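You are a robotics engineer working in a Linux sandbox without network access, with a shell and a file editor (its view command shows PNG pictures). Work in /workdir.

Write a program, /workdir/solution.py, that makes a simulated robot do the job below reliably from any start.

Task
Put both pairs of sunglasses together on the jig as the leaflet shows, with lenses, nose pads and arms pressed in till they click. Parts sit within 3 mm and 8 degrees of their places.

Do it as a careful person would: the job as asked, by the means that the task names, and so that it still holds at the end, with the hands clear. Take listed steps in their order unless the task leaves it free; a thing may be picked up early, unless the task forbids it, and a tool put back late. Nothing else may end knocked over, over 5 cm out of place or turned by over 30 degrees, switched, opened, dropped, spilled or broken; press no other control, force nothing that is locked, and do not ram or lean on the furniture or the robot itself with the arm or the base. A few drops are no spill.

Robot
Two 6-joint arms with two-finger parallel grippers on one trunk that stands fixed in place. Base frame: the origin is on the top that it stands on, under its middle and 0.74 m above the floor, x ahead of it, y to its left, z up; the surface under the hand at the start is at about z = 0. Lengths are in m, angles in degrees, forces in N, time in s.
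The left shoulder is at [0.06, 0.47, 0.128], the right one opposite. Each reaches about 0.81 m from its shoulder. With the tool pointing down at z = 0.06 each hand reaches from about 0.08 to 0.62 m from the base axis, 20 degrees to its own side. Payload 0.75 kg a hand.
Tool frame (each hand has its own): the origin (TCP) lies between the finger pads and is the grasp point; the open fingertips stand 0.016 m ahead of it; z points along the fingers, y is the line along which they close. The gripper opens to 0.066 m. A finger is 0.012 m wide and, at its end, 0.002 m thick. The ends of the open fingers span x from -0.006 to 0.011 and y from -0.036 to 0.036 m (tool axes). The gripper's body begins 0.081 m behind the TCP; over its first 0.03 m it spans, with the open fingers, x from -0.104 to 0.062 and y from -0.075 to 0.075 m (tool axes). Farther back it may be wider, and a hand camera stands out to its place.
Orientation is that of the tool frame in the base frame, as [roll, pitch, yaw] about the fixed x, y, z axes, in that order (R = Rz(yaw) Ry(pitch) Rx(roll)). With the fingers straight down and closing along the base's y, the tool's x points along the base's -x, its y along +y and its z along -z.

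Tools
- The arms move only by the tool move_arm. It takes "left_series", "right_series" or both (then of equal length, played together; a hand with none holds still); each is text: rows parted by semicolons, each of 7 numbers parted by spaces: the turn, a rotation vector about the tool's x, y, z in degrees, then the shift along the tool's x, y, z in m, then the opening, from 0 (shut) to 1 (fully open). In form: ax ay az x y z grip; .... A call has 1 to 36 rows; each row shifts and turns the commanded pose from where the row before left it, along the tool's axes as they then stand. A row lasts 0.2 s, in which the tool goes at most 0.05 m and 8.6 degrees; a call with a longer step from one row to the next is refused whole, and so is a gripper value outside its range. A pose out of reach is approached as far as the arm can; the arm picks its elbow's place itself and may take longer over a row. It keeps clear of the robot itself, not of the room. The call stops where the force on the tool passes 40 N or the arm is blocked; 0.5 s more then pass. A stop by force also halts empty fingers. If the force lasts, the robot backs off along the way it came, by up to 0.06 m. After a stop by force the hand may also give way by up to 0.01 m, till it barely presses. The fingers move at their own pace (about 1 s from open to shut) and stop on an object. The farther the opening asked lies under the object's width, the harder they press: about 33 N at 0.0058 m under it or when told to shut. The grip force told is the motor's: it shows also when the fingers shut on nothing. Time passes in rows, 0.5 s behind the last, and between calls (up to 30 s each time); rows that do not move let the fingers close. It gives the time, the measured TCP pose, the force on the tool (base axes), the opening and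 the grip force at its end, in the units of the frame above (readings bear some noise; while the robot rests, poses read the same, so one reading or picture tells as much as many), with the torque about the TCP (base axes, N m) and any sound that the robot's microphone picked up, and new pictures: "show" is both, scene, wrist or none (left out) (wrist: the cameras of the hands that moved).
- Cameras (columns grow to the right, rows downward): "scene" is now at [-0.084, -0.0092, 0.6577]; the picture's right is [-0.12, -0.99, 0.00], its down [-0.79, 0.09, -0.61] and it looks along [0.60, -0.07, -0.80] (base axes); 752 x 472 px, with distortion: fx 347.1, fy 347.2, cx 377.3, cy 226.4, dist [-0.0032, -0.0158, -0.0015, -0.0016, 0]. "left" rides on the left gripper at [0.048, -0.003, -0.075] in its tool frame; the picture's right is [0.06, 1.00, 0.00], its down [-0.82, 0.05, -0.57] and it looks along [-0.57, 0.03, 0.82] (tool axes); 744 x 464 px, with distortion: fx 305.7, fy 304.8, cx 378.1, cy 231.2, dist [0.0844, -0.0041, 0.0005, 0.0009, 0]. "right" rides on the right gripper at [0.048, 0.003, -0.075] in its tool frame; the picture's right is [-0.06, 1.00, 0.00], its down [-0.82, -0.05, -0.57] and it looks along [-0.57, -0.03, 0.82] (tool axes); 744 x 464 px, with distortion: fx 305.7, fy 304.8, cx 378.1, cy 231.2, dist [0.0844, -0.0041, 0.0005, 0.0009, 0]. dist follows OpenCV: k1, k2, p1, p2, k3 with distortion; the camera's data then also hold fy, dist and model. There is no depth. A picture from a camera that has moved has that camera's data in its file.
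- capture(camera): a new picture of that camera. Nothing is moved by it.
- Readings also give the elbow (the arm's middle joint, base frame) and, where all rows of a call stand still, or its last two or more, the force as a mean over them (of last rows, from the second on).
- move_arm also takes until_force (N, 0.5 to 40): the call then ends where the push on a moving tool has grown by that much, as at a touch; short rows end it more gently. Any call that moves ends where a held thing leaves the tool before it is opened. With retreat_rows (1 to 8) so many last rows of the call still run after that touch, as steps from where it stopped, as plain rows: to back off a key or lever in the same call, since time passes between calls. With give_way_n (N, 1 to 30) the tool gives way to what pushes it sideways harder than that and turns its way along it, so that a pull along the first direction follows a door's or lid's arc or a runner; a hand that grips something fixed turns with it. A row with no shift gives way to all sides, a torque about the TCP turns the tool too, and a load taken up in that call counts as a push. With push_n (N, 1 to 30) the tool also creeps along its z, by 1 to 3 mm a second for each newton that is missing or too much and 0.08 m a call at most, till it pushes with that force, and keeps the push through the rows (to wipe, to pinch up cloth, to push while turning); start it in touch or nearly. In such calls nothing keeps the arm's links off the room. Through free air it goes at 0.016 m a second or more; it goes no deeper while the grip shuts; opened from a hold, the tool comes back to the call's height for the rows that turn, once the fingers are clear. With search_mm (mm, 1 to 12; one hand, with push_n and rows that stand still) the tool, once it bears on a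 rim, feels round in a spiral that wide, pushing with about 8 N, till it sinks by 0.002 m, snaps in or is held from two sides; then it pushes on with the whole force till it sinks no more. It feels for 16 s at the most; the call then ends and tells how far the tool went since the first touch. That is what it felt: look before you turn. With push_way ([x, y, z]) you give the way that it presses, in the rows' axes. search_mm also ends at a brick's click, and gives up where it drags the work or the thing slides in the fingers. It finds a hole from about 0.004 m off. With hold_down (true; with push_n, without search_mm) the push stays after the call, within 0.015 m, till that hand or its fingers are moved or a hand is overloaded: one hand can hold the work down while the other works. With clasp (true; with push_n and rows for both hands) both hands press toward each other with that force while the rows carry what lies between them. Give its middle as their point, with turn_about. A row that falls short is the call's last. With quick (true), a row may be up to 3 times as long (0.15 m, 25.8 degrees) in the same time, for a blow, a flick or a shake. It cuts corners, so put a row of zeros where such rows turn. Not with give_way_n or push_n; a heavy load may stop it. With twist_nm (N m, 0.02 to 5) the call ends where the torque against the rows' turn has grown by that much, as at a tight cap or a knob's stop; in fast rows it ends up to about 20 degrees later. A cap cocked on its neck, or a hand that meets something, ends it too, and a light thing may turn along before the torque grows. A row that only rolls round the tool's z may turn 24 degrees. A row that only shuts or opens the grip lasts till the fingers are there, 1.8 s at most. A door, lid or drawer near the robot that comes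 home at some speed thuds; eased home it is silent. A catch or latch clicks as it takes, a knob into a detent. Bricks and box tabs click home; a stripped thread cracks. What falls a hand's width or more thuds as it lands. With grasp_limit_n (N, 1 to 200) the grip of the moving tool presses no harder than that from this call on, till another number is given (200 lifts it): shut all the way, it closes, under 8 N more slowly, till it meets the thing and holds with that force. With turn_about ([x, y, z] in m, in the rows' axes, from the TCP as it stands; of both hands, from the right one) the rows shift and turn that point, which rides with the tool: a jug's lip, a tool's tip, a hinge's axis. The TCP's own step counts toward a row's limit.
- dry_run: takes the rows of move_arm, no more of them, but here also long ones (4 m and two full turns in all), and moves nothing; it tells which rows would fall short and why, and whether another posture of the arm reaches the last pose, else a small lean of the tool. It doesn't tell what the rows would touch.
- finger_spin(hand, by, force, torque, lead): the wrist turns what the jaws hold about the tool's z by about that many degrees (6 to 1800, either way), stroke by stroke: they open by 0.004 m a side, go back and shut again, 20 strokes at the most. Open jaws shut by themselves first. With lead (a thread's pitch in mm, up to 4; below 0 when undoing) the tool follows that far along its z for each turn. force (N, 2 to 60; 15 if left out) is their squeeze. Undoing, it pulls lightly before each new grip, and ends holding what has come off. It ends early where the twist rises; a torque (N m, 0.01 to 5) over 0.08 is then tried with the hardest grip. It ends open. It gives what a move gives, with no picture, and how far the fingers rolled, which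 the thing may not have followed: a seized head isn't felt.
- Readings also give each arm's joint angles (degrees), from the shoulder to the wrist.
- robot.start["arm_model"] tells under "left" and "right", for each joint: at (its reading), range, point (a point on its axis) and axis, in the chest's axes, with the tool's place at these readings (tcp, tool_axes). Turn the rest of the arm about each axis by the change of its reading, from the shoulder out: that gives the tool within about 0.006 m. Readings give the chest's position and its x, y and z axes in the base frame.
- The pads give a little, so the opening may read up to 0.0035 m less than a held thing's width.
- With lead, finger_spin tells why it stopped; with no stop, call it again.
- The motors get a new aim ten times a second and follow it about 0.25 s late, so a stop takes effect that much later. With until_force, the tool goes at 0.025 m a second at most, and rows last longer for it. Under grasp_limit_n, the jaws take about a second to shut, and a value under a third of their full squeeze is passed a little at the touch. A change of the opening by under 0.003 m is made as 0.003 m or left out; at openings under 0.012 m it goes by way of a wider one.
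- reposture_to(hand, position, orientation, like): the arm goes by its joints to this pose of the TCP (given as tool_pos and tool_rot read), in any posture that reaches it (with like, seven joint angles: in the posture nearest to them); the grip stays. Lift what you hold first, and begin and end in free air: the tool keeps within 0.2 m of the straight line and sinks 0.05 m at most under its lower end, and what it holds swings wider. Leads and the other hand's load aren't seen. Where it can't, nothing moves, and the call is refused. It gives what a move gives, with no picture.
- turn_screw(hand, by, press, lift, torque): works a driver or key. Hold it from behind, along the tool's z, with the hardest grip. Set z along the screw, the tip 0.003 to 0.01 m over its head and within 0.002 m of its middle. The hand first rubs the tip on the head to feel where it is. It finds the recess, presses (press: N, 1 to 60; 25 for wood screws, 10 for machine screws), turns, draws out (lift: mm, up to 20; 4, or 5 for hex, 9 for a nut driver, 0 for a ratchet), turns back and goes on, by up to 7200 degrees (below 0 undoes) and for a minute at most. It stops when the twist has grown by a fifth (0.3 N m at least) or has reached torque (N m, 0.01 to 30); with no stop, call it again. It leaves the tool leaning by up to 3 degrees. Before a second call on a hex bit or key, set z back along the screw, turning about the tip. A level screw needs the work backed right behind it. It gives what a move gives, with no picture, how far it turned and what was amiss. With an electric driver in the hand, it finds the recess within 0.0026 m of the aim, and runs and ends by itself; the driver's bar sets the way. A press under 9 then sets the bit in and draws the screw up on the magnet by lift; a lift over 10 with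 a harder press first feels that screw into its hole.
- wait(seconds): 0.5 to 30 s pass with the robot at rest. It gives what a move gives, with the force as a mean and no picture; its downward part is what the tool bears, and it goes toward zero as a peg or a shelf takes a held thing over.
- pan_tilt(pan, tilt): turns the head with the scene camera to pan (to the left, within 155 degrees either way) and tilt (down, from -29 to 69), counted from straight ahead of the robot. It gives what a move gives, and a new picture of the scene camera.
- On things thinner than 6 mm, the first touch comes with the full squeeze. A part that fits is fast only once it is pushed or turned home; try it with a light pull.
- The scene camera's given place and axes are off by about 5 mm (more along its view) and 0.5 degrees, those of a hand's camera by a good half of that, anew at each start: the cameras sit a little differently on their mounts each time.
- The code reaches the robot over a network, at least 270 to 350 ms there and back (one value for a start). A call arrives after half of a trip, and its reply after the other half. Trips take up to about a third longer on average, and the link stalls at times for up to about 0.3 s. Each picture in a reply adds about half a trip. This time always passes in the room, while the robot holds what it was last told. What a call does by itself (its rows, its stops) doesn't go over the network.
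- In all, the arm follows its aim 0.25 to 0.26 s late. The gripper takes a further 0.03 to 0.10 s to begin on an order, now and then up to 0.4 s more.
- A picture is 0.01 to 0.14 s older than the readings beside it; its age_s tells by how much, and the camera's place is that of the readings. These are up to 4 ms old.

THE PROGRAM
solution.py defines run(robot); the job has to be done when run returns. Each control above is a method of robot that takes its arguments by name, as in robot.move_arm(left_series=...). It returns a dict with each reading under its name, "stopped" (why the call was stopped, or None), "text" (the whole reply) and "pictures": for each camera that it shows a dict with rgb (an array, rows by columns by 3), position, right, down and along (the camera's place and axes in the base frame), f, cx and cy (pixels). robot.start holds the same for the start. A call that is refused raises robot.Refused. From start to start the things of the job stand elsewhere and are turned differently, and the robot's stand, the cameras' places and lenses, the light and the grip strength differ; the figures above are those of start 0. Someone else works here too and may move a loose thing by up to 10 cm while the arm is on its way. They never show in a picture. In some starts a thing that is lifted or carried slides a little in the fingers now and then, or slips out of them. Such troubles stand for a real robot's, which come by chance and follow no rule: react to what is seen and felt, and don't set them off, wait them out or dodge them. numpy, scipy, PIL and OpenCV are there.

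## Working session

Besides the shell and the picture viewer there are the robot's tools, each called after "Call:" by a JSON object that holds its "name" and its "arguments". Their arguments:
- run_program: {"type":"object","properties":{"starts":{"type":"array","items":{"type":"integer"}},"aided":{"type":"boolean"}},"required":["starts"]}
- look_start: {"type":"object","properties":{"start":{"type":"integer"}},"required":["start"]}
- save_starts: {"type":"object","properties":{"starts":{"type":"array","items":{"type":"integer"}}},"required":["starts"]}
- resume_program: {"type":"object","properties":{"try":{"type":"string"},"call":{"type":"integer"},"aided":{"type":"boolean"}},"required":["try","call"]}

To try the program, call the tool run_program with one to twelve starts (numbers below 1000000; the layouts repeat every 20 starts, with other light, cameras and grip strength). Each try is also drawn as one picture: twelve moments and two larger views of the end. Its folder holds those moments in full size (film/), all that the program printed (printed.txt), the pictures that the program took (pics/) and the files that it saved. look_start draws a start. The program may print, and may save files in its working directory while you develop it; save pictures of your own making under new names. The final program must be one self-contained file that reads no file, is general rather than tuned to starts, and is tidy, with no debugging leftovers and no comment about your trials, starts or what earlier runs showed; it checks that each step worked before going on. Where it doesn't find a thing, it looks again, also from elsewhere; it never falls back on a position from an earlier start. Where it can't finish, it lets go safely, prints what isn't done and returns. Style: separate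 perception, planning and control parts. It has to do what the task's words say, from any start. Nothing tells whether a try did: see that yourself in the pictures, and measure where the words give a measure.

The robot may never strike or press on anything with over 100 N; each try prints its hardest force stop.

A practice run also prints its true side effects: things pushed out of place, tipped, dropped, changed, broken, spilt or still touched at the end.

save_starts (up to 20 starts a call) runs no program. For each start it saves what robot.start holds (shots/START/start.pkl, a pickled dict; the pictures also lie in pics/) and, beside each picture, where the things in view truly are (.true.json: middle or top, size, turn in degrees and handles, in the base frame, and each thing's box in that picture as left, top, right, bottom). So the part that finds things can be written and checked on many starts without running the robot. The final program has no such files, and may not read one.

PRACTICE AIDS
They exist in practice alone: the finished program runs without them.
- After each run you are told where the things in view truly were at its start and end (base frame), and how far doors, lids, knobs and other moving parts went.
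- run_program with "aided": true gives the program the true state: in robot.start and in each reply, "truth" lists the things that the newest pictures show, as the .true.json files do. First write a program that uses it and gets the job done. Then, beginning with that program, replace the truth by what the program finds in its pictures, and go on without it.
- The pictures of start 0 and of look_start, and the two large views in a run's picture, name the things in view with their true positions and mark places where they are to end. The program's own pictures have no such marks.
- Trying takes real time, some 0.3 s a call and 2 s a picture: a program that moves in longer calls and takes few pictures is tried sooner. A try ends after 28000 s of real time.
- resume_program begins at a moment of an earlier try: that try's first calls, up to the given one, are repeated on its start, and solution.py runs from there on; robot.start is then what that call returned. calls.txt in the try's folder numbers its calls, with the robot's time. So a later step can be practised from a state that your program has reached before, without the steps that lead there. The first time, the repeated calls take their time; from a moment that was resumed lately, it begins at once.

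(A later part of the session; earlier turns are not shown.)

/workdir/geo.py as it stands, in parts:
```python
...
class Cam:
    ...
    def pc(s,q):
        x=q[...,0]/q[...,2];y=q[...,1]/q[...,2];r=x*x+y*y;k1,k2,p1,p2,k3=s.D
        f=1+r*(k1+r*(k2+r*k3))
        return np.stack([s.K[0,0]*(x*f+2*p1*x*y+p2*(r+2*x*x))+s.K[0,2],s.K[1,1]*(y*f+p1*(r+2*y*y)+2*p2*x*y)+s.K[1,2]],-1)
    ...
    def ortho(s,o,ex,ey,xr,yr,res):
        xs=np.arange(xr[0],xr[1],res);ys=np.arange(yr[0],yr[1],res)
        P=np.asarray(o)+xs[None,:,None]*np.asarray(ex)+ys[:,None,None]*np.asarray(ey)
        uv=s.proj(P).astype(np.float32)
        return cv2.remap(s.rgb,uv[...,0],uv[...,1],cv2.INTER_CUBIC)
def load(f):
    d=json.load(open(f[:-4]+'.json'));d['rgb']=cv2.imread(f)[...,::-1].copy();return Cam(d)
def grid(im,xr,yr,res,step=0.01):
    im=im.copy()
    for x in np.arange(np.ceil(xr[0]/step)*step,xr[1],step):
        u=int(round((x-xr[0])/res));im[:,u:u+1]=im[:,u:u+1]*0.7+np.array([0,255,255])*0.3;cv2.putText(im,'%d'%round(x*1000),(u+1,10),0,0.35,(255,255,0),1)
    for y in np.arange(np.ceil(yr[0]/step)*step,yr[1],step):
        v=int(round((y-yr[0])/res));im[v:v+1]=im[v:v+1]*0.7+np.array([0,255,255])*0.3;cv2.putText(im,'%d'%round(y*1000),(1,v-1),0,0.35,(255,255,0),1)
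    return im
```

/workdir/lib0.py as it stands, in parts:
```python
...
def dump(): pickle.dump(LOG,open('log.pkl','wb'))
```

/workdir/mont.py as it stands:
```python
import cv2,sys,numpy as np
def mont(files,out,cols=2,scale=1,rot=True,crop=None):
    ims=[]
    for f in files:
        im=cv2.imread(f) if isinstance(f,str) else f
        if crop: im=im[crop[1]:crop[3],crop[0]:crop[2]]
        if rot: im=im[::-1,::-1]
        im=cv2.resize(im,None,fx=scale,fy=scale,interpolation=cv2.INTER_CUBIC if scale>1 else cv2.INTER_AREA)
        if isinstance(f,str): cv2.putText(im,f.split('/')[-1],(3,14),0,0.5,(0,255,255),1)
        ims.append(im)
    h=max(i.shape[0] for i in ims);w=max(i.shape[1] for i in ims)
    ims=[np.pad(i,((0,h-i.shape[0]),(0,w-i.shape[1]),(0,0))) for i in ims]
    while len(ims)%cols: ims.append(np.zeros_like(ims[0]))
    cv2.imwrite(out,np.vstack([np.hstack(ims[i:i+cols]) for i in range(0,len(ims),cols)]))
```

View /workdir/pics/a.png

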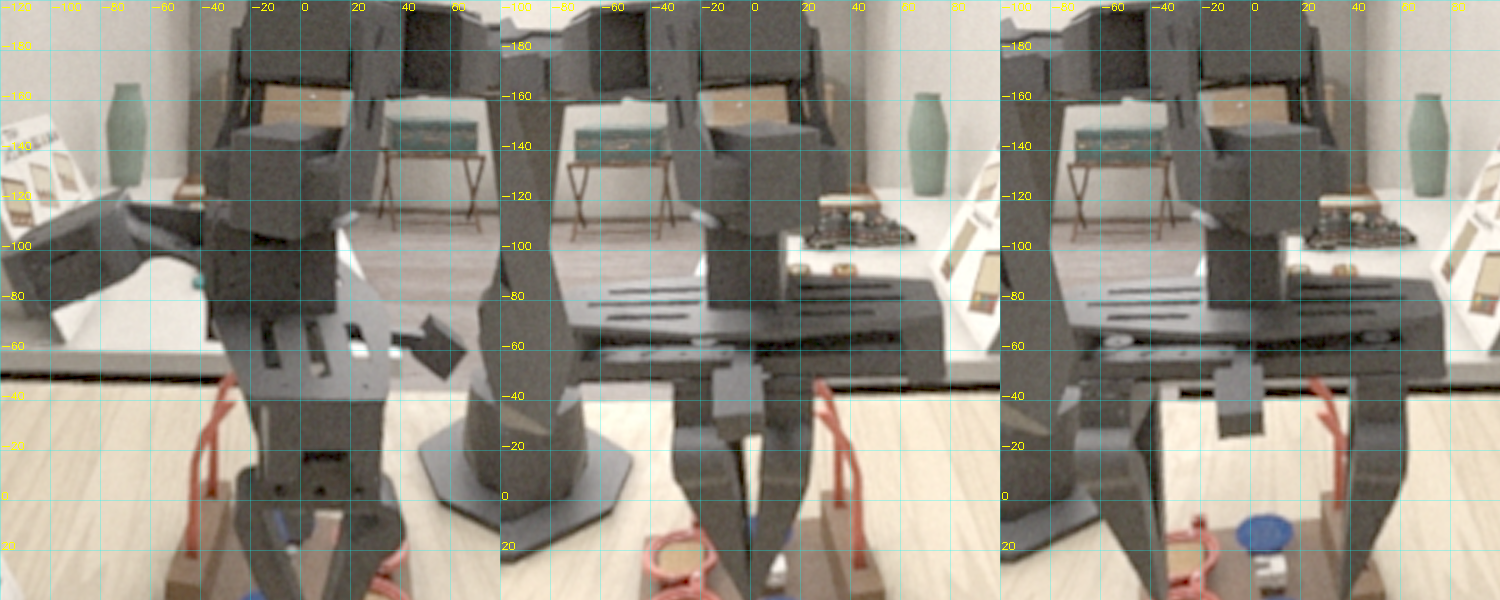

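View /workdir/pics/b.png

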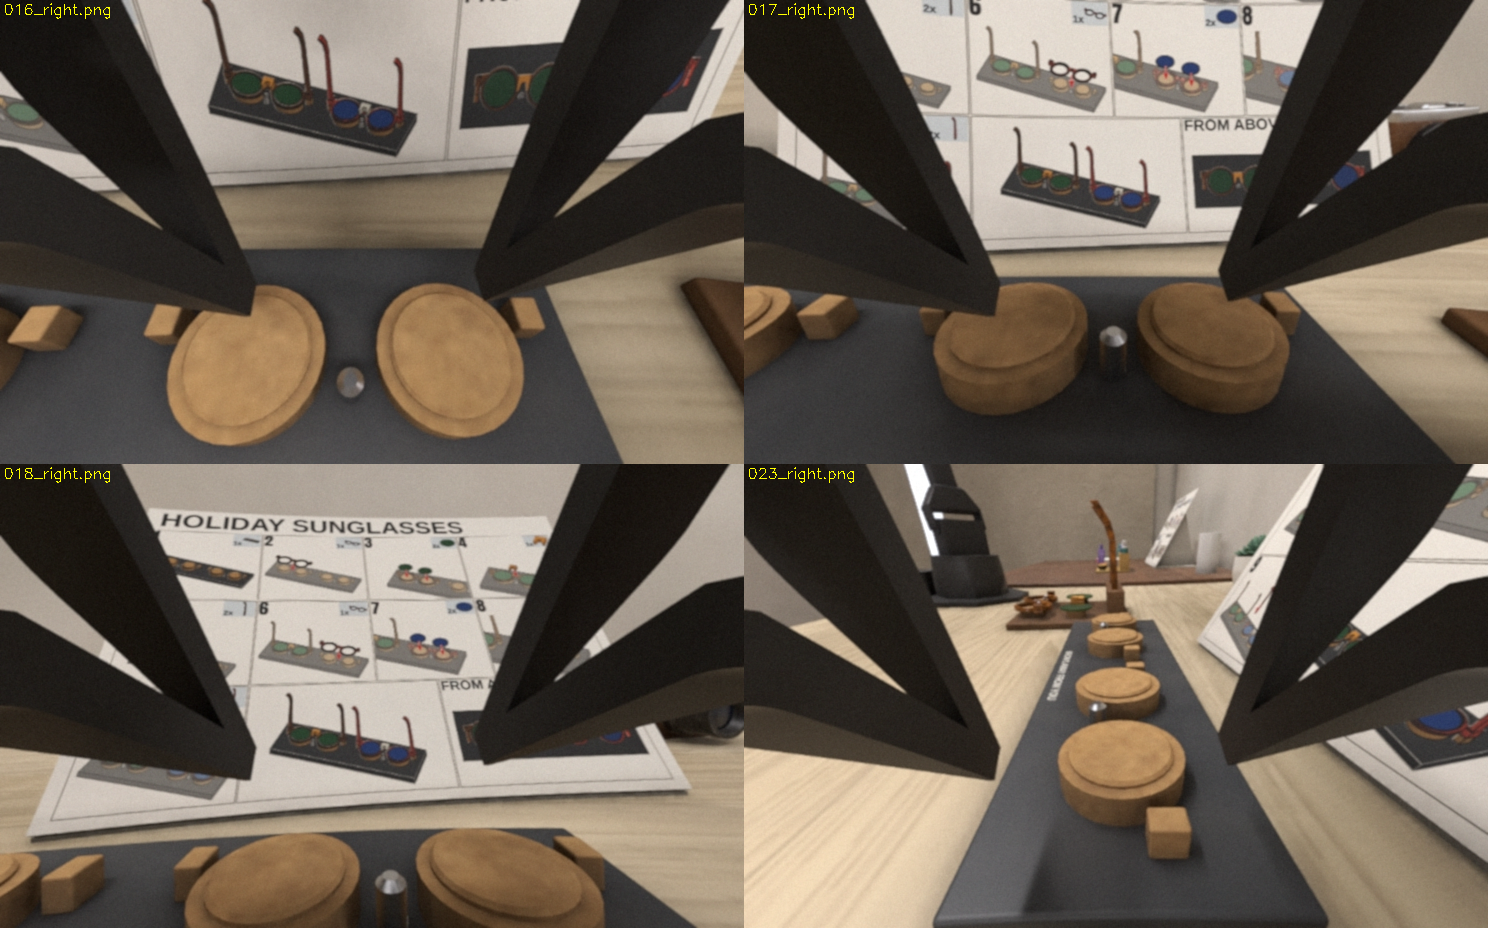

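View /workdir/pics/c.png

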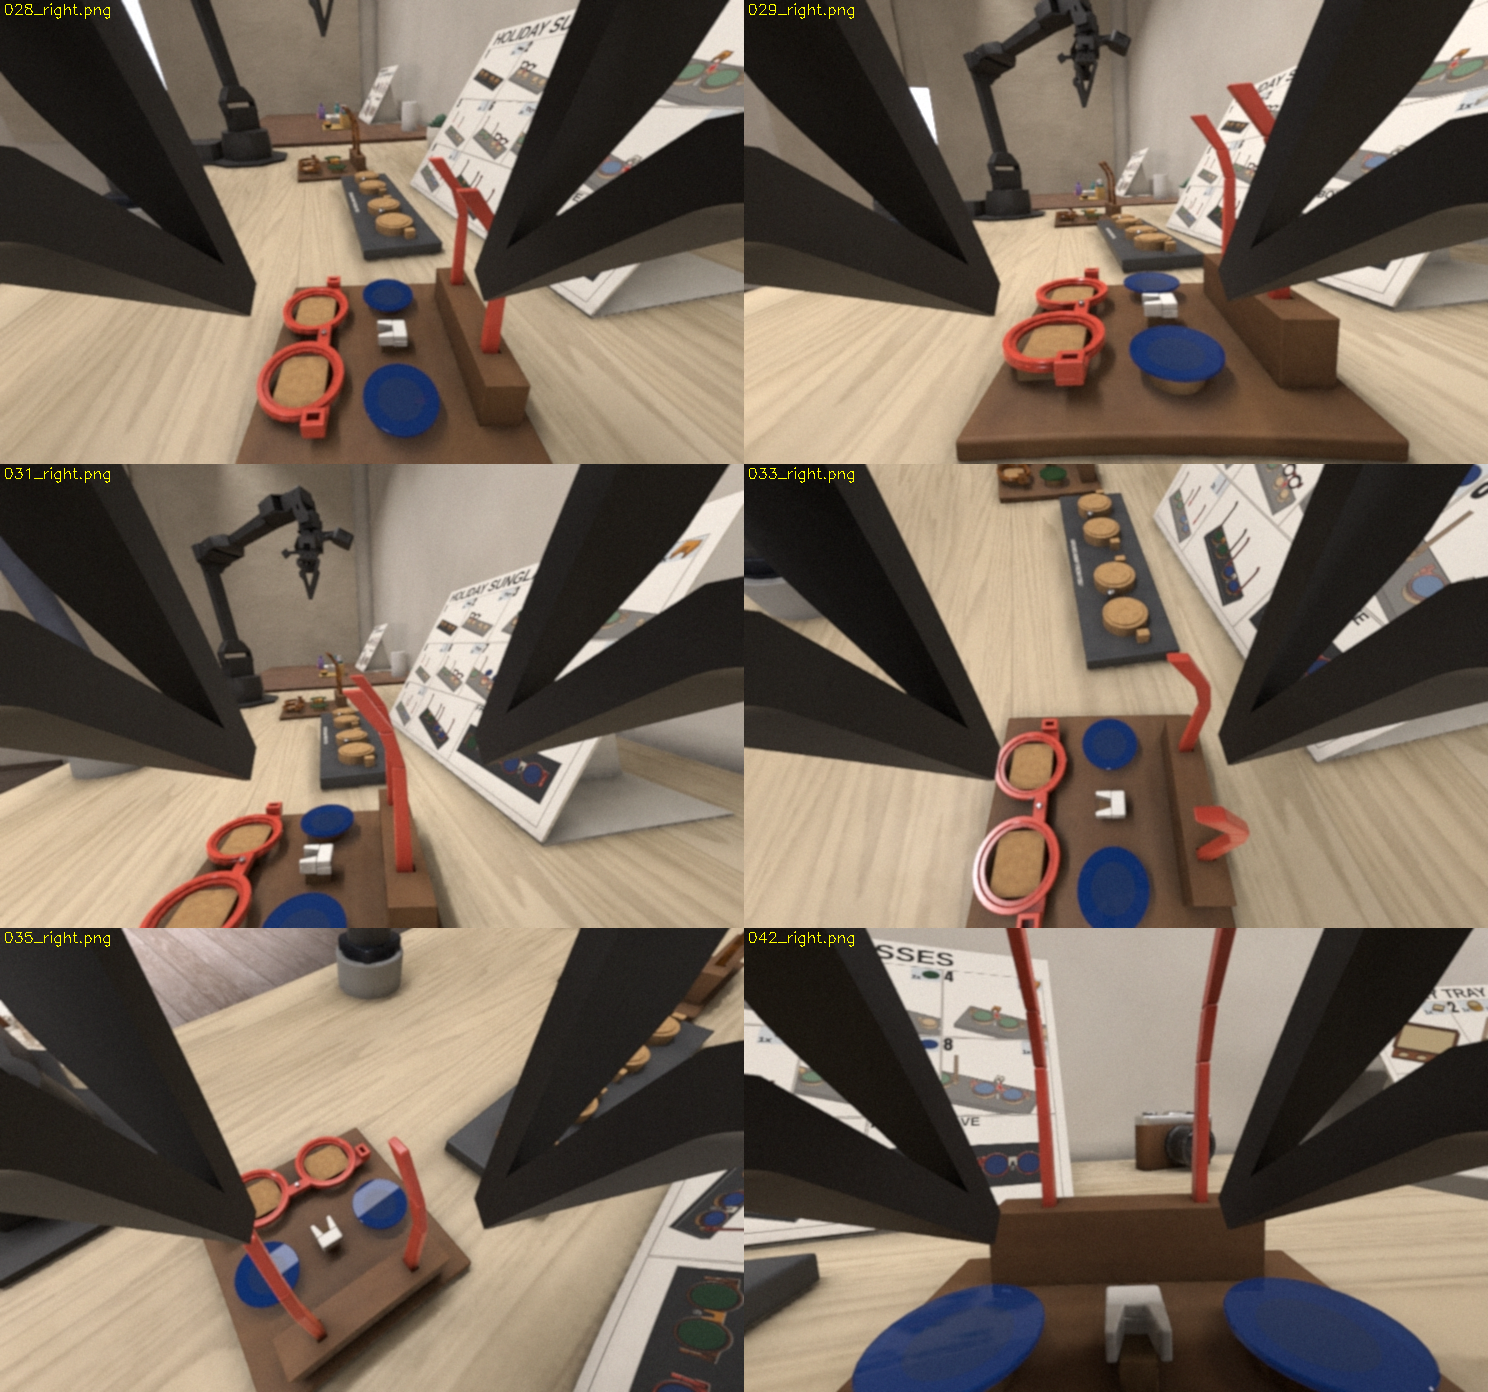

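```bash
cd /workdir; python3 - <<'E'
from geo import *
from mont import *
c=load('runs/004_start0/pics/016_right.png')
xr=(-0.13,0.1);yr=(-0.06,0.06);res=0.00016
a=grid(c.ortho([0.35,-0.085,0.03],[0,-1,0],[-1,0,0],xr,yr,res),xr,yr,res)
c=load('runs/003_start0/pics/019_right.png')
t=np.radians(-8);ex=np.array([np.sin(t),-np.cos(t),0]);ey=-np.array([np.cos(t),np.sin(t),0])
xr=(-0.115,0.115);yr=(-0.09,0.045)
b=grid(c.ortho([0.239,-0.307,0.026],ex,ey,xr,yr,res),xr,yr,res)
cv2.imwrite('pics/a.png',np.vstack([a[:,:1436],b[:,:1436]])[...,::-1])
E
```

```text
(no output)
```

View /workdir/pics/a.png

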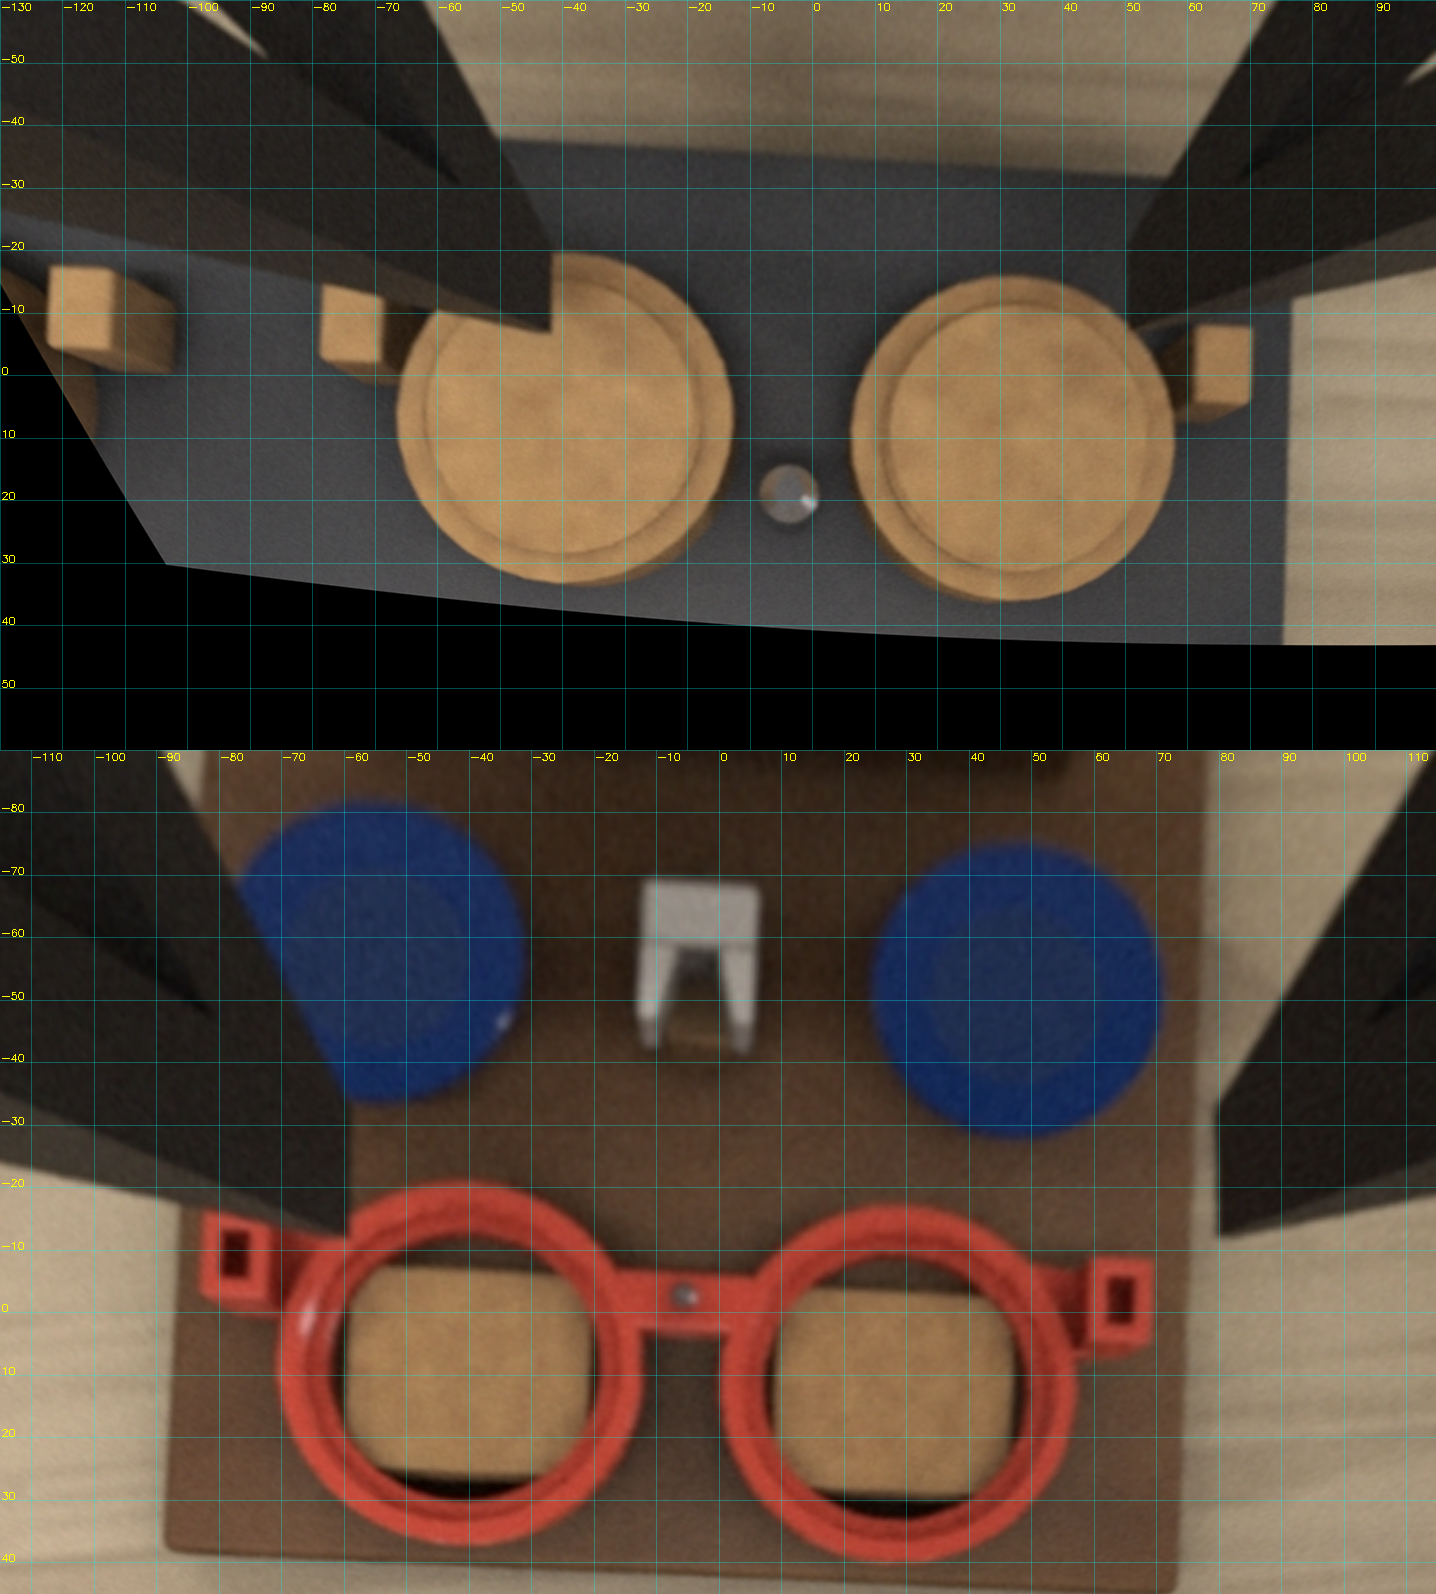

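```bash
cd /workdir; cat > ba.py <<'E'
from geo import *
from scipy.optimize import least_squares
from scipy.ndimage import map_coordinates
Z=np.array([0,0,1.])
class M:
    "edges: P,T,n1,n2,tag ; solids for occlusion (mm)"
    def __init__(s): s.e=[];s.sol=[]
    def circle(s,cx,cy,z,r,top=True,inner=False,n=48,tag='',foot=False):
        a=(np.arange(n)+.5)*2*np.pi/n;d=np.c_[np.cos(a),np.sin(a),0*a]
        s.e.append((np.array([cx,cy,z])+r*d,np.cross(Z,d),-d if inner else d,np.tile(Z if top else -Z,(n,1)),[tag]*n,np.full(n,foot)))
    def line(s,a,b,n1,n2,n=8,tag='',foot=False):
        a=np.array(a,float);b=np.array(b,float);t=np.linspace(0.12,0.88,n)[:,None]
        s.e.append((a+t*(b-a),np.tile((b-a)/np.linalg.norm(b-a),(n,1)),np.tile(n1,(n,1)),np.tile(n2,(n,1)),[tag]*n,np.full(n,foot)))
    def poly(s,pts,z,top=True,n=6,tag='',inner=False,foot=False,skip=()):
        for i in range(len(pts)):
            if i in skip: continue
            a=np.r_[pts[i],z];b=np.r_[pts[(i+1)%len(pts)],z];d=(b-a)/np.linalg.norm(b-a);o=np.cross(d,Z)
            s.line(a,b,-o if inner else o,Z if top else -Z,n,tag,foot)
    def rect(s,x0,x1,y0,y1): return [(x0,y0),(x1,y0),(x1,y1),(x0,y1)]
    def box(s,x0,x1,y0,y1,z0,z1,n=6,tag='',foot=None,vert=True):
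        r=s.rect(x0,x1,y0,y1);s.poly(r,z1,True,n,tag)
        if foot is not None: s.poly(r,z0,foot,n,tag+'_b',foot=foot)
        if vert:
            for x,y in r: s.line((x,y,z0),(x,y,z1),[np.sign(x-(x0+x1)/2),0,0],[0,np.sign(y-(y0+y1)/2),0],4,tag+'_v')
        s.sol.append((z0,z1,lambda x,y:(x>x0+.2)&(x<x1-.2)&(y>y0+.2)&(y<y1-.2)))
    def ring(s,cx,cy,r0,r1,z0,z1):
        s.sol.append((z0,z1,lambda x,y:(np.hypot(x-cx,y-cy)<r1-.2)&(np.hypot(x-cx,y-cy)>r0+.2)))
    def done(s):
        s.P,s.T,s.n1,s.n2,s.tag,s.foot=[np.concatenate([e[i] for e in s.e]) for i in range(6)];return s
    def vis(s,c):
        v=c-s.P;v/=np.linalg.norm(v,axis=1)[:,None];a=(v*s.n1).sum(1);b=(v*s.n2).sum(1)
        ok=np.where(s.foot,(a>.15)&(b>.15),(np.maximum(a,b)>.12)&((np.minimum(a,b)<0.0)|(np.minimum(a,b)>.3)))
        for z0,z1,f in s.sol:
            for z in np.linspace(z0+.1,z1-.1,max(3,int((z1-z0)/1.5))):
                t=(z-s.P[:,2])/v[:,2];ok&=~((t>.3)&f(s.P[:,0]+t*v[:,0],s.P[:,1]+t*v[:,1]))
        return ok,np.minimum(a,b)<0
class View:
    def __init__(s,f,obj):
        s.f=f;s.c=load(f);x,y,yaw=obj;R=Rot.from_euler('z',yaw,degrees=True).as_matrix()
        s.R=s.R0=R.T@s.c.R;s.p=s.p0=R.T@(s.c.p-[x,y,0])*1000
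        s.im=cv2.GaussianBlur(s.c.rgb.astype(np.float32),(0,0),0.7)
        m=np.zeros(s.im.shape[:2],np.uint8)
        if 'right' in f:
            P=[[(0,150),(0,240),(252,322),(260,282),(125,0),(0,0)],[(744,0),(580,0),(470,270),(483,305),(744,235)]]
        else: P=[[(0,120),(0,225),(258,300),(268,255),(135,0),(0,0)],[(744,0),(580,0),(464,268),(472,312),(744,265)]]
        for q in P: cv2.fillPoly(m,[np.array([743,463])-np.array(q)],1)
        s.mask=cv2.dilate(m,np.ones((7,7)))
    def uv(s,P,d=np.zeros(6)):
        return s.c.pc((P-s.p-d[3:])@(s.R@Rot.from_rotvec(d[:3]).as_matrix()))
    def apply(s,d): s.R=s.R@Rot.from_rotvec(d[:3]).as_matrix();s.p=s.p+d[3:]
    def samples(s,m):
        ok,sil=m.vis(s.p);q=(m.P-s.p)@s.R;ok&=(q[:,2]>20)&(np.abs(q[:,0])<1.4*q[:,2])&(np.abs(q[:,1])<q[:,2])
        uv=s.uv(m.P);t=s.uv(m.P+m.T*.1)-uv;t/=np.linalg.norm(t,axis=1)[:,None];n=np.c_[t[:,1],-t[:,0]]
        ok&=(uv[:,0]>6)&(uv[:,0]<737)&(uv[:,1]>6)&(uv[:,1]<457)
        i=np.flatnonzero(ok);i=i[s.mask[uv[i,1].astype(int),uv[i,0].astype(int)]==0]
        return i,uv[i],n[i]
    def acquire(s,m):
        g=cv2.GaussianBlur(s.im,(0,0),1.5);gx=cv2.Sobel(g,-1,1,0)/8;gy=cv2.Sobel(g,-1,0,1)/8
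        k=(gx**2+gy**2).argmax(2)[...,None];gx=np.take_along_axis(gx,k,2)[...,0];gy=np.take_along_axis(gy,k,2)[...,0]
        z=(gx+1j*gy);z=z*z/(np.abs(z)**2+4);z[s.mask>0]=0
        i,_,_=s.samples(m);best=(-1,)
        def sc(d):
            uv=s.uv(m.P[i],d);t=s.uv(m.P[i]+m.T[i]*.1,d)-uv;n=(t[:,1]-1j*t[:,0]);n=n*n/np.abs(n)**2
            u=np.clip(np.round(uv).astype(int),0,[743,463]);return (z[u[:,1],u[:,0]]*n.conj()).real.mean()
        for roll in np.radians([-4,-2,0,2,4]):
          for dz in (-8,0,8):
            for a in np.radians(np.arange(-7,7.1,.7)):
              for b in np.radians(np.arange(-6,6.1,.7)):
                d=np.r_[a,b,roll,0,0,dz];v=sc(d)
                if v>best[0]: best=(v,d)
        s.apply(best[1]);return best[0]
    def match(s,m,L):
        i,uv,n=s.samples(m);t=np.arange(-L-1,L+1.01,.25);tt=np.c_[-n[:,1],n[:,0]]
        pr=0
        for o in (-1,0,1):
            X=(uv[:,None]+t[None,:,None]*n[:,None]+o*tt[:,None]).astype(np.float32)
            pr=pr+cv2.remap(s.im,X[...,0],X[...,1],cv2.INTER_CUBIC)/3
        g=np.linalg.norm(pr[:,4:]-pr[:,:-4],axis=2);t=t[2:-2]
        pk=(g[:,1:-1]>=g[:,:-2])&(g[:,1:-1]>g[:,2:]);sc=g[:,1:-1]*pk*np.exp(-.5*(t[1:-1]/(L*.8))**2)
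        k=sc.argmax(1)+1;r=np.arange(len(i));a,b,c=g[r,k-1],g[r,k],g[r,k+1]
        off=t[k]+.25*.5*(a-c)/np.minimum(a-2*b+c,-1e-6);ok=(sc.max(1)>0)&(b>4)
        s.m=(i[ok],(uv+off[:,None]*n)[ok],n[ok],np.minimum(b[ok]/15,1))
    def res(s,m,d=np.zeros(6)):
        i,uv,n,w=s.m;return ((s.uv(m.P[i],d)-uv)*n).sum(1)*w
    def fit(s,m,Ls=(8,6,4,3,2,2)):
        for L in Ls:
            s.match(m,L);r=least_squares(lambda d:s.res(m,d),np.zeros(6),loss='cauchy',f_scale=L/5,x_scale=[.01]*3+[1]*3);s.apply(r.x)
    def draw(s,m,k=2):
        im=cv2.resize(s.c.rgb[...,::-1],None,fx=k,fy=k,interpolation=cv2.INTER_CUBIC);i,uv,n=s.samples(m)
        for u in uv: cv2.circle(im,tuple(np.round(((u+.5)*k-.5)*16).astype(int)),12,(0,255,0),-1,cv2.LINE_AA,4)
        return im
def bundle(views,mk,par,free,Ls=(3,2,2,1.5)):
    for L in Ls:
        m=mk(par)
        for v in views: v.match(m,L)
        nf=len(free)
        def f(x):
            p=dict(par);p.update({k:par[k]+x[j] for j,k in enumerate(free)});m=mk(p)
            return np.concatenate([v.res(m,x[nf+6*j:nf+6*j+6]) for j,v in enumerate(views)]+[x[:nf]*.3])
        r=least_squares(f,np.zeros(nf+6*len(views)),loss='cauchy',f_scale=.4,x_scale=[1]*nf+([.01]*3+[1]*3)*len(views),max_nfev=12)
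        for j,k in enumerate(free): par[k]+=r.x[j]
        for j,v in enumerate(views): v.apply(r.x[nf+6*j:nf+6*j+6])
    sd=np.sqrt(np.diag(np.linalg.inv(r.jac.T@r.jac)))*.4
    print(' '.join('%s=%.2f(%.2f)'%(k,par[k],sd[j]) for j,k in enumerate(free)))
    m=mk(par)
    for v in views: print(v.f[5:],len(v.m[0]),'med %.2f'%np.median(np.abs(v.res(m))),'dp',(v.p-v.p0).round(1),'dr',Rot.from_matrix(v.R@v.R0.T).as_rotvec(degrees=True).round(1))
E
cat > ba_jig.py <<'E'
from ba import *
from mont import mont
par=dict(W=170,D=50,h=12,nest=85,cx=0,e=34,r1=25.5,z1=27,r2=20,z2=30,bx=11,by=66,bw=4.6,bd=6,bz=27,px=-10,pr=4.5,pz=32)
def mk(p):
    g=type('P',(),p);m=M();m.box(-g.D,g.D,-g.W,g.W,0,g.h,n=40,tag='plate',vert=False)
    for ns in (-1,1):
        for s in (-1,1):
            y=ns*g.nest+s*g.e
            m.circle(g.cx,y,g.z1,g.r1,tag='step');m.circle(g.cx,y,g.z2,g.r2,tag='top');m.circle(g.cx,y,g.h,g.r1,tag='foot',foot=True)
            m.ring(g.cx,y,-1,g.r1,g.h,g.z1);m.ring(g.cx,y,-1,g.r2,g.z1,g.z2)
            y=ns*g.nest+s*g.by;m.box(g.bx-g.bd,g.bx+g.bd,y-g.bw,y+g.bw,g.h,g.bz,tag='block',foot=True)
        m.ring(g.px,ns*g.nest,-1,g.pr,g.h,g.pz)
    return m.done()
if __name__=='__main__':
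    fs=['runs/003_start0/pics/015_right.png']+[f'runs/004_start0/pics/{n}_right.png' for n in ['013','014','016','017','021','023','024']]
    V=[View(f,(0.35,0,0)) for f in fs];m=mk(par)
    for v in V: print(v.acquire(m));v.fit(m)
    free=[k for k in par if k not in ('W','h','px','pr','pz')]
    bundle(V,mk,par,free,(5,4,3));
    for v in V: v.fit(mk(par))
    bundle(V,mk,par,free)
    pickle.dump((par,V),open('jig.pkl','wb'))
    mont([V[i].draw(mk(par),1) for i in (1,3,4,6)],'pics/a.png')
E
time python3 ba_jig.py
```

```text
0.4450202883816398
0.5553880322570764
0.5169353406682105
0.3748590875303515
0.39240422335350006
0.5238228039851057
0.519882063613271
0.5568599740207392
D=49.59(0.04) nest=85.66(0.03) cx=0.29(0.06) e=33.79(0.02) r1=24.79(0.02) z1=23.91(0.05) r2=22.42(0.03) z2=27.02(0.06) bx=13.15(0.07) by=66.10(0.03) bw=4.40(0.03) bd=6.03(0.03) bz=23.63(0.06)
003_start0/pics/015_right.png 251 med 0.46 dp [ 2.9 -3.6 -9.2] dr [-0.1 -2.3  2.9]
004_start0/pics/013_right.png 466 med 0.26 dp [  7.5  -2.  -14. ] dr [-1.5 -1.5  1.6]
004_start0/pics/014_right.png 189 med 0.17 dp [  7.4  -1.4 -14. ] dr [-1.8 -1.6  2.2]
004_start0/pics/016_right.png 203 med 0.44 dp [ 4.2 -4.2 -9.4] dr [-0.  -2.   2.9]
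004_start0/pics/017_right.png 192 med 0.62 dp [ 3.3 -1.8 -5.2] dr [-0.6 -1.9  2.4]
004_start0/pics/021_right.png 368 med 0.20 dp [  3.9   4.9 -11.6] dr [-1.6 -0.6  2.4]
004_start0/pics/023_right.png 417 med 0.29 dp [ 1.5  7.8 -9.8] dr [-1.3 -0.7  2.9]
004_start0/pics/024_right.png 402 med 0.31 dp [  5.9   5.7 -12.2] dr [-1.5 -1.9  2.1]
D=49.56(0.04) nest=85.70(0.03) cx=0.25(0.05) e=33.82(0.02) r1=24.82(0.02) z1=23.85(0.05) r2=22.43(0.03) z2=26.94(0.06) bx=13.35(0.06) by=66.15(0.03) bw=4.37(0.03) bd=5.87(0.04) bz=23.57(0.06)
003_start0/pics/015_right.png 209 med 0.30 dp [ 3.7 -4.6 -9. ] dr [ 0.2 -1.6  2.7]
004_start0/pics/013_right.png 435 med 0.21 dp [  8.   -2.1 -13.8] dr [-1.5 -1.4  1.6]
004_start0/pics/014_right.png 183 med 0.18 dp [  7.3  -1.5 -14.1] dr [-1.7 -1.6  2.2]
004_start0/pics/016_right.png 171 med 0.27 dp [ 5.1 -4.1 -9. ] dr [ 0.  -1.4  2.6]
004_start0/pics/017_right.png 133 med 0.24 dp [ 2.8 -3.2 -4.8] dr [-0.1 -2.   2.6]
004_start0/pics/021_right.png 336 med 0.17 dp [  4.    4.9 -11.6] dr [-1.6 -0.6  2.4]
004_start0/pics/023_right.png 397 med 0.24 dp [ 1.5  7.7 -9.8] dr [-1.3 -0.8  2.9]
004_start0/pics/024_right.png 369 med 0.24 dp [  6.4   5.5 -12.2] dr [-1.4 -1.8  2.2]
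real	0m26.078s
user	0m32.640s
sys	0m0.278s
```

```bash
cd /workdir; sed -i 's/^par=.*/par=dict(W=170,D=50,h=12,nest=86,cx=0,e=34,r1=25,z1=24,r2=20,z2=27,bx=12,by=66,bw=4.4,bd=6,bz=24,px=-10,pr=4.5,pz=32)/; s/(5,4,3)/(3,3)/; s/(1,3,4,6)/(3,4)/; s/draw(mk(par),1)/draw(mk(par),2)[40:560]/; s/.pics.a.png./"pics\/a.png",cols=1/' ba_jig.py; python3 ba_jig.py | tail -9
```

```text
D=49.39(0.04) nest=85.66(0.03) cx=-0.03(0.05) e=33.75(0.02) r1=24.84(0.02) z1=23.82(0.05) r2=20.72(0.03) z2=25.91(0.06) bx=13.02(0.06) by=65.98(0.03) bw=4.44(0.02) bd=5.98(0.03) bz=23.40(0.06)
003_start0/pics/015_right.png 208 med 0.34 dp [ 8.1 -5.3 -8.4] dr [0.5 0.1 3.2]
004_start0/pics/013_right.png 410 med 0.18 dp [  7.1  -1.9 -14.1] dr [-1.5 -1.5  1.7]
004_start0/pics/014_right.png 124 med 0.33 dp [ -0.6   9.2 -15.9] dr [-4.2 -3.9 -0.1]
004_start0/pics/016_right.png 164 med 0.33 dp [ 7.9 -4.7 -8.6] dr [ 0.2 -0.3  3. ]
004_start0/pics/017_right.png 176 med 0.48 dp [  3.9  -3.7 -13.2] dr [-0.7 -4.1  1.3]
004_start0/pics/021_right.png 369 med 0.17 dp [  3.1   5.3 -11.5] dr [-1.7 -0.9  2.4]
004_start0/pics/023_right.png 437 med 0.24 dp [ 0.8  8.1 -9.5] dr [-1.6 -1.1  2.8]
004_start0/pics/024_right.png 397 med 0.18 dp [  5.5   6.3 -10.9] dr [-1.9 -1.7  1.9]
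```

View /workdir/pics/a.png

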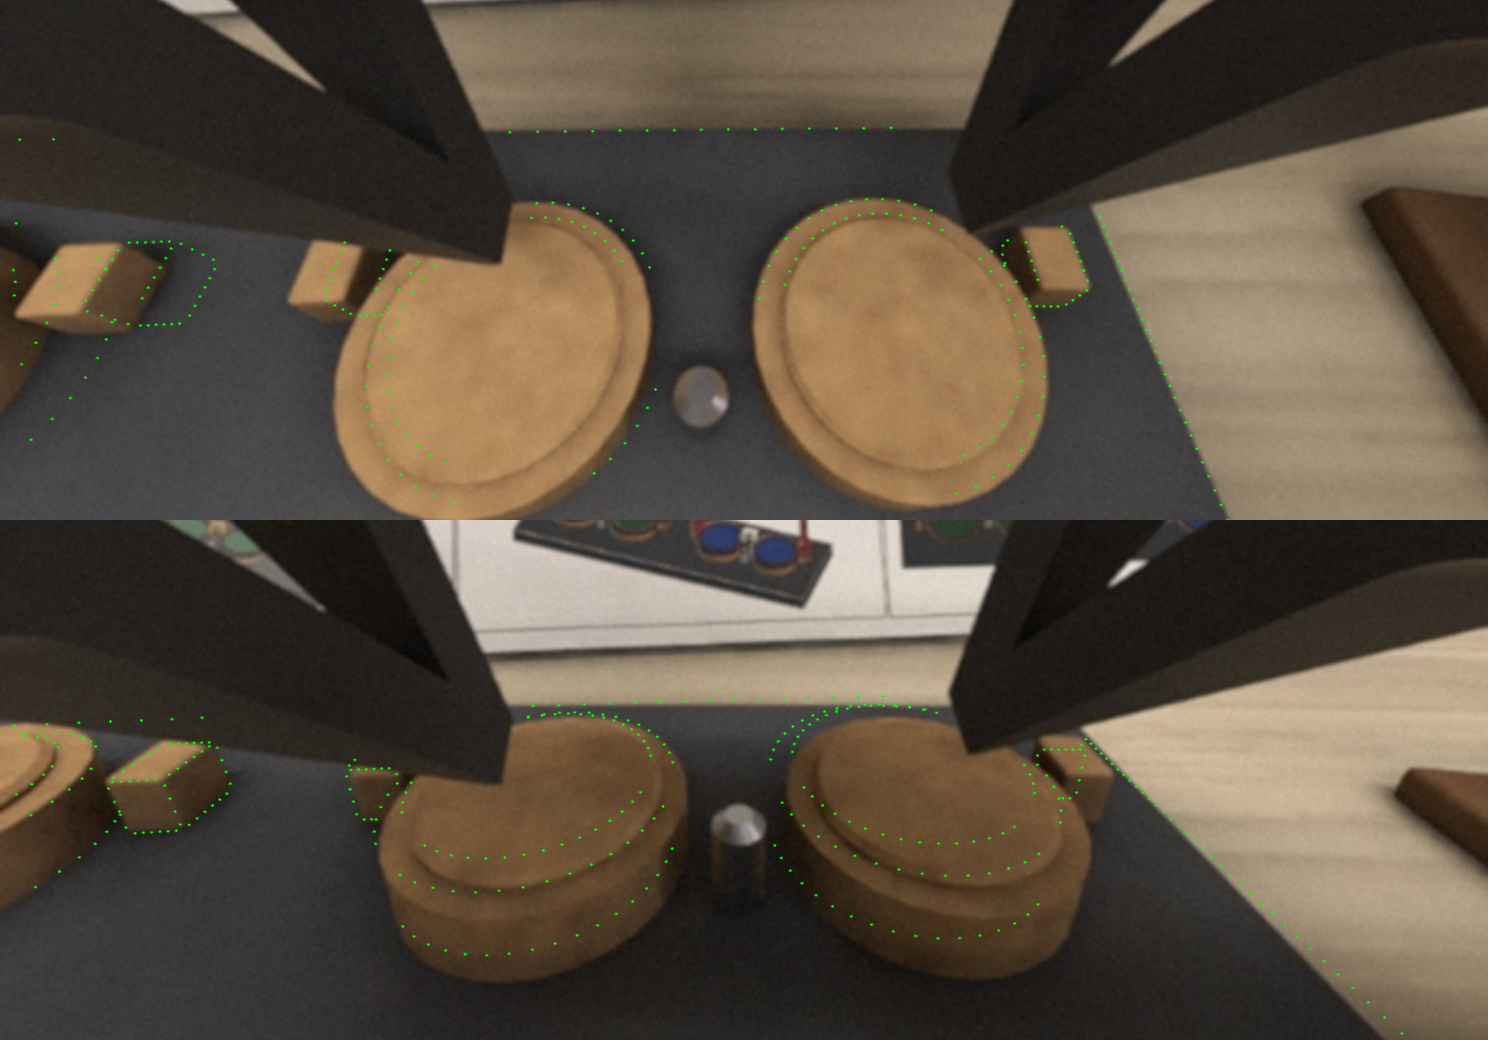

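```bash
cd /workdir; python3 - <<'E'
s=open('ba.py').read()
s=s.replace("""    def uv(s,P,d""","""    def seed(s,dp,dr): s.p=s.p0+dp;s.R=Rot.from_rotvec(dr,degrees=True).as_matrix()@s.R0
    def uv(s,P,d""")
s=s.replace("def acquire(s,m):","def acquire(s,m,A=7,B=6,rolls=(-4,-2,0,2,4),dzs=(-8,0,8),st=.7):").replace("np.radians([-4,-2,0,2,4])","np.radians(rolls)").replace("in (-8,0,8):\n","in dzs:\n").replace("np.arange(-7,7.1,.7)","np.arange(-A,A+.1,st)").replace("np.arange(-6,6.1,.7)","np.arange(-B,B+.1,st)")
open('ba.py','w').write(s)
s=open('ba_jig.py').read()
s=s.replace("for v in V: print(v.acquire(m));v.fit(m)","for v in V: v.seed([6,-2,-13],[-1.5,-1.6,2.2]);print(v.acquire(m,4,4,(-1,0,1),(-3,0,3),.4));v.fit(m,(6,5,4,3,2))")
s=s.replace("r2=20,z2=27,bx=12","r2=20.7,z2=26,bx=13")
open('ba_jig.py','w').write(s)
E
python3 ba_jig.py | tail -9
```

```text
D=49.41(0.04) nest=85.65(0.03) cx=0.30(0.05) e=33.76(0.01) r1=24.75(0.01) z1=23.95(0.04) r2=19.81(0.02) z2=24.85(0.04) bx=13.39(0.05) by=65.96(0.02) bw=4.45(0.02) bd=5.86(0.02) bz=23.43(0.04)
003_start0/pics/015_right.png 281 med 0.19 dp [  8.6  -1.3 -14. ] dr [-1.7 -0.7  2.1]
004_start0/pics/013_right.png 454 med 0.17 dp [  9.2  -1.8 -13.4] dr [-1.5 -1.1  1.7]
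004_start0/pics/014_right.png 190 med 0.19 dp [  8.3  -1.7 -13.7] dr [-1.7 -1.2  2.2]
004_start0/pics/016_right.png 242 med 0.15 dp [  8.7  -1.4 -13.4] dr [-1.8 -0.9  2.2]
004_start0/pics/017_right.png 314 med 0.22 dp [12.  -0.4 -7.9] dr [-2.1 -1.3  2.1]
004_start0/pics/021_right.png 363 med 0.16 dp [  4.3   5.4 -11.6] dr [-1.7 -0.4  2.4]
004_start0/pics/023_right.png 447 med 0.35 dp [ 1.1  8.3 -8.6] dr [-1.9 -0.8  2.7]
004_start0/pics/024_right.png 399 med 0.23 dp [  7.3   5.6 -12.1] dr [-1.5 -1.5  2.1]
```

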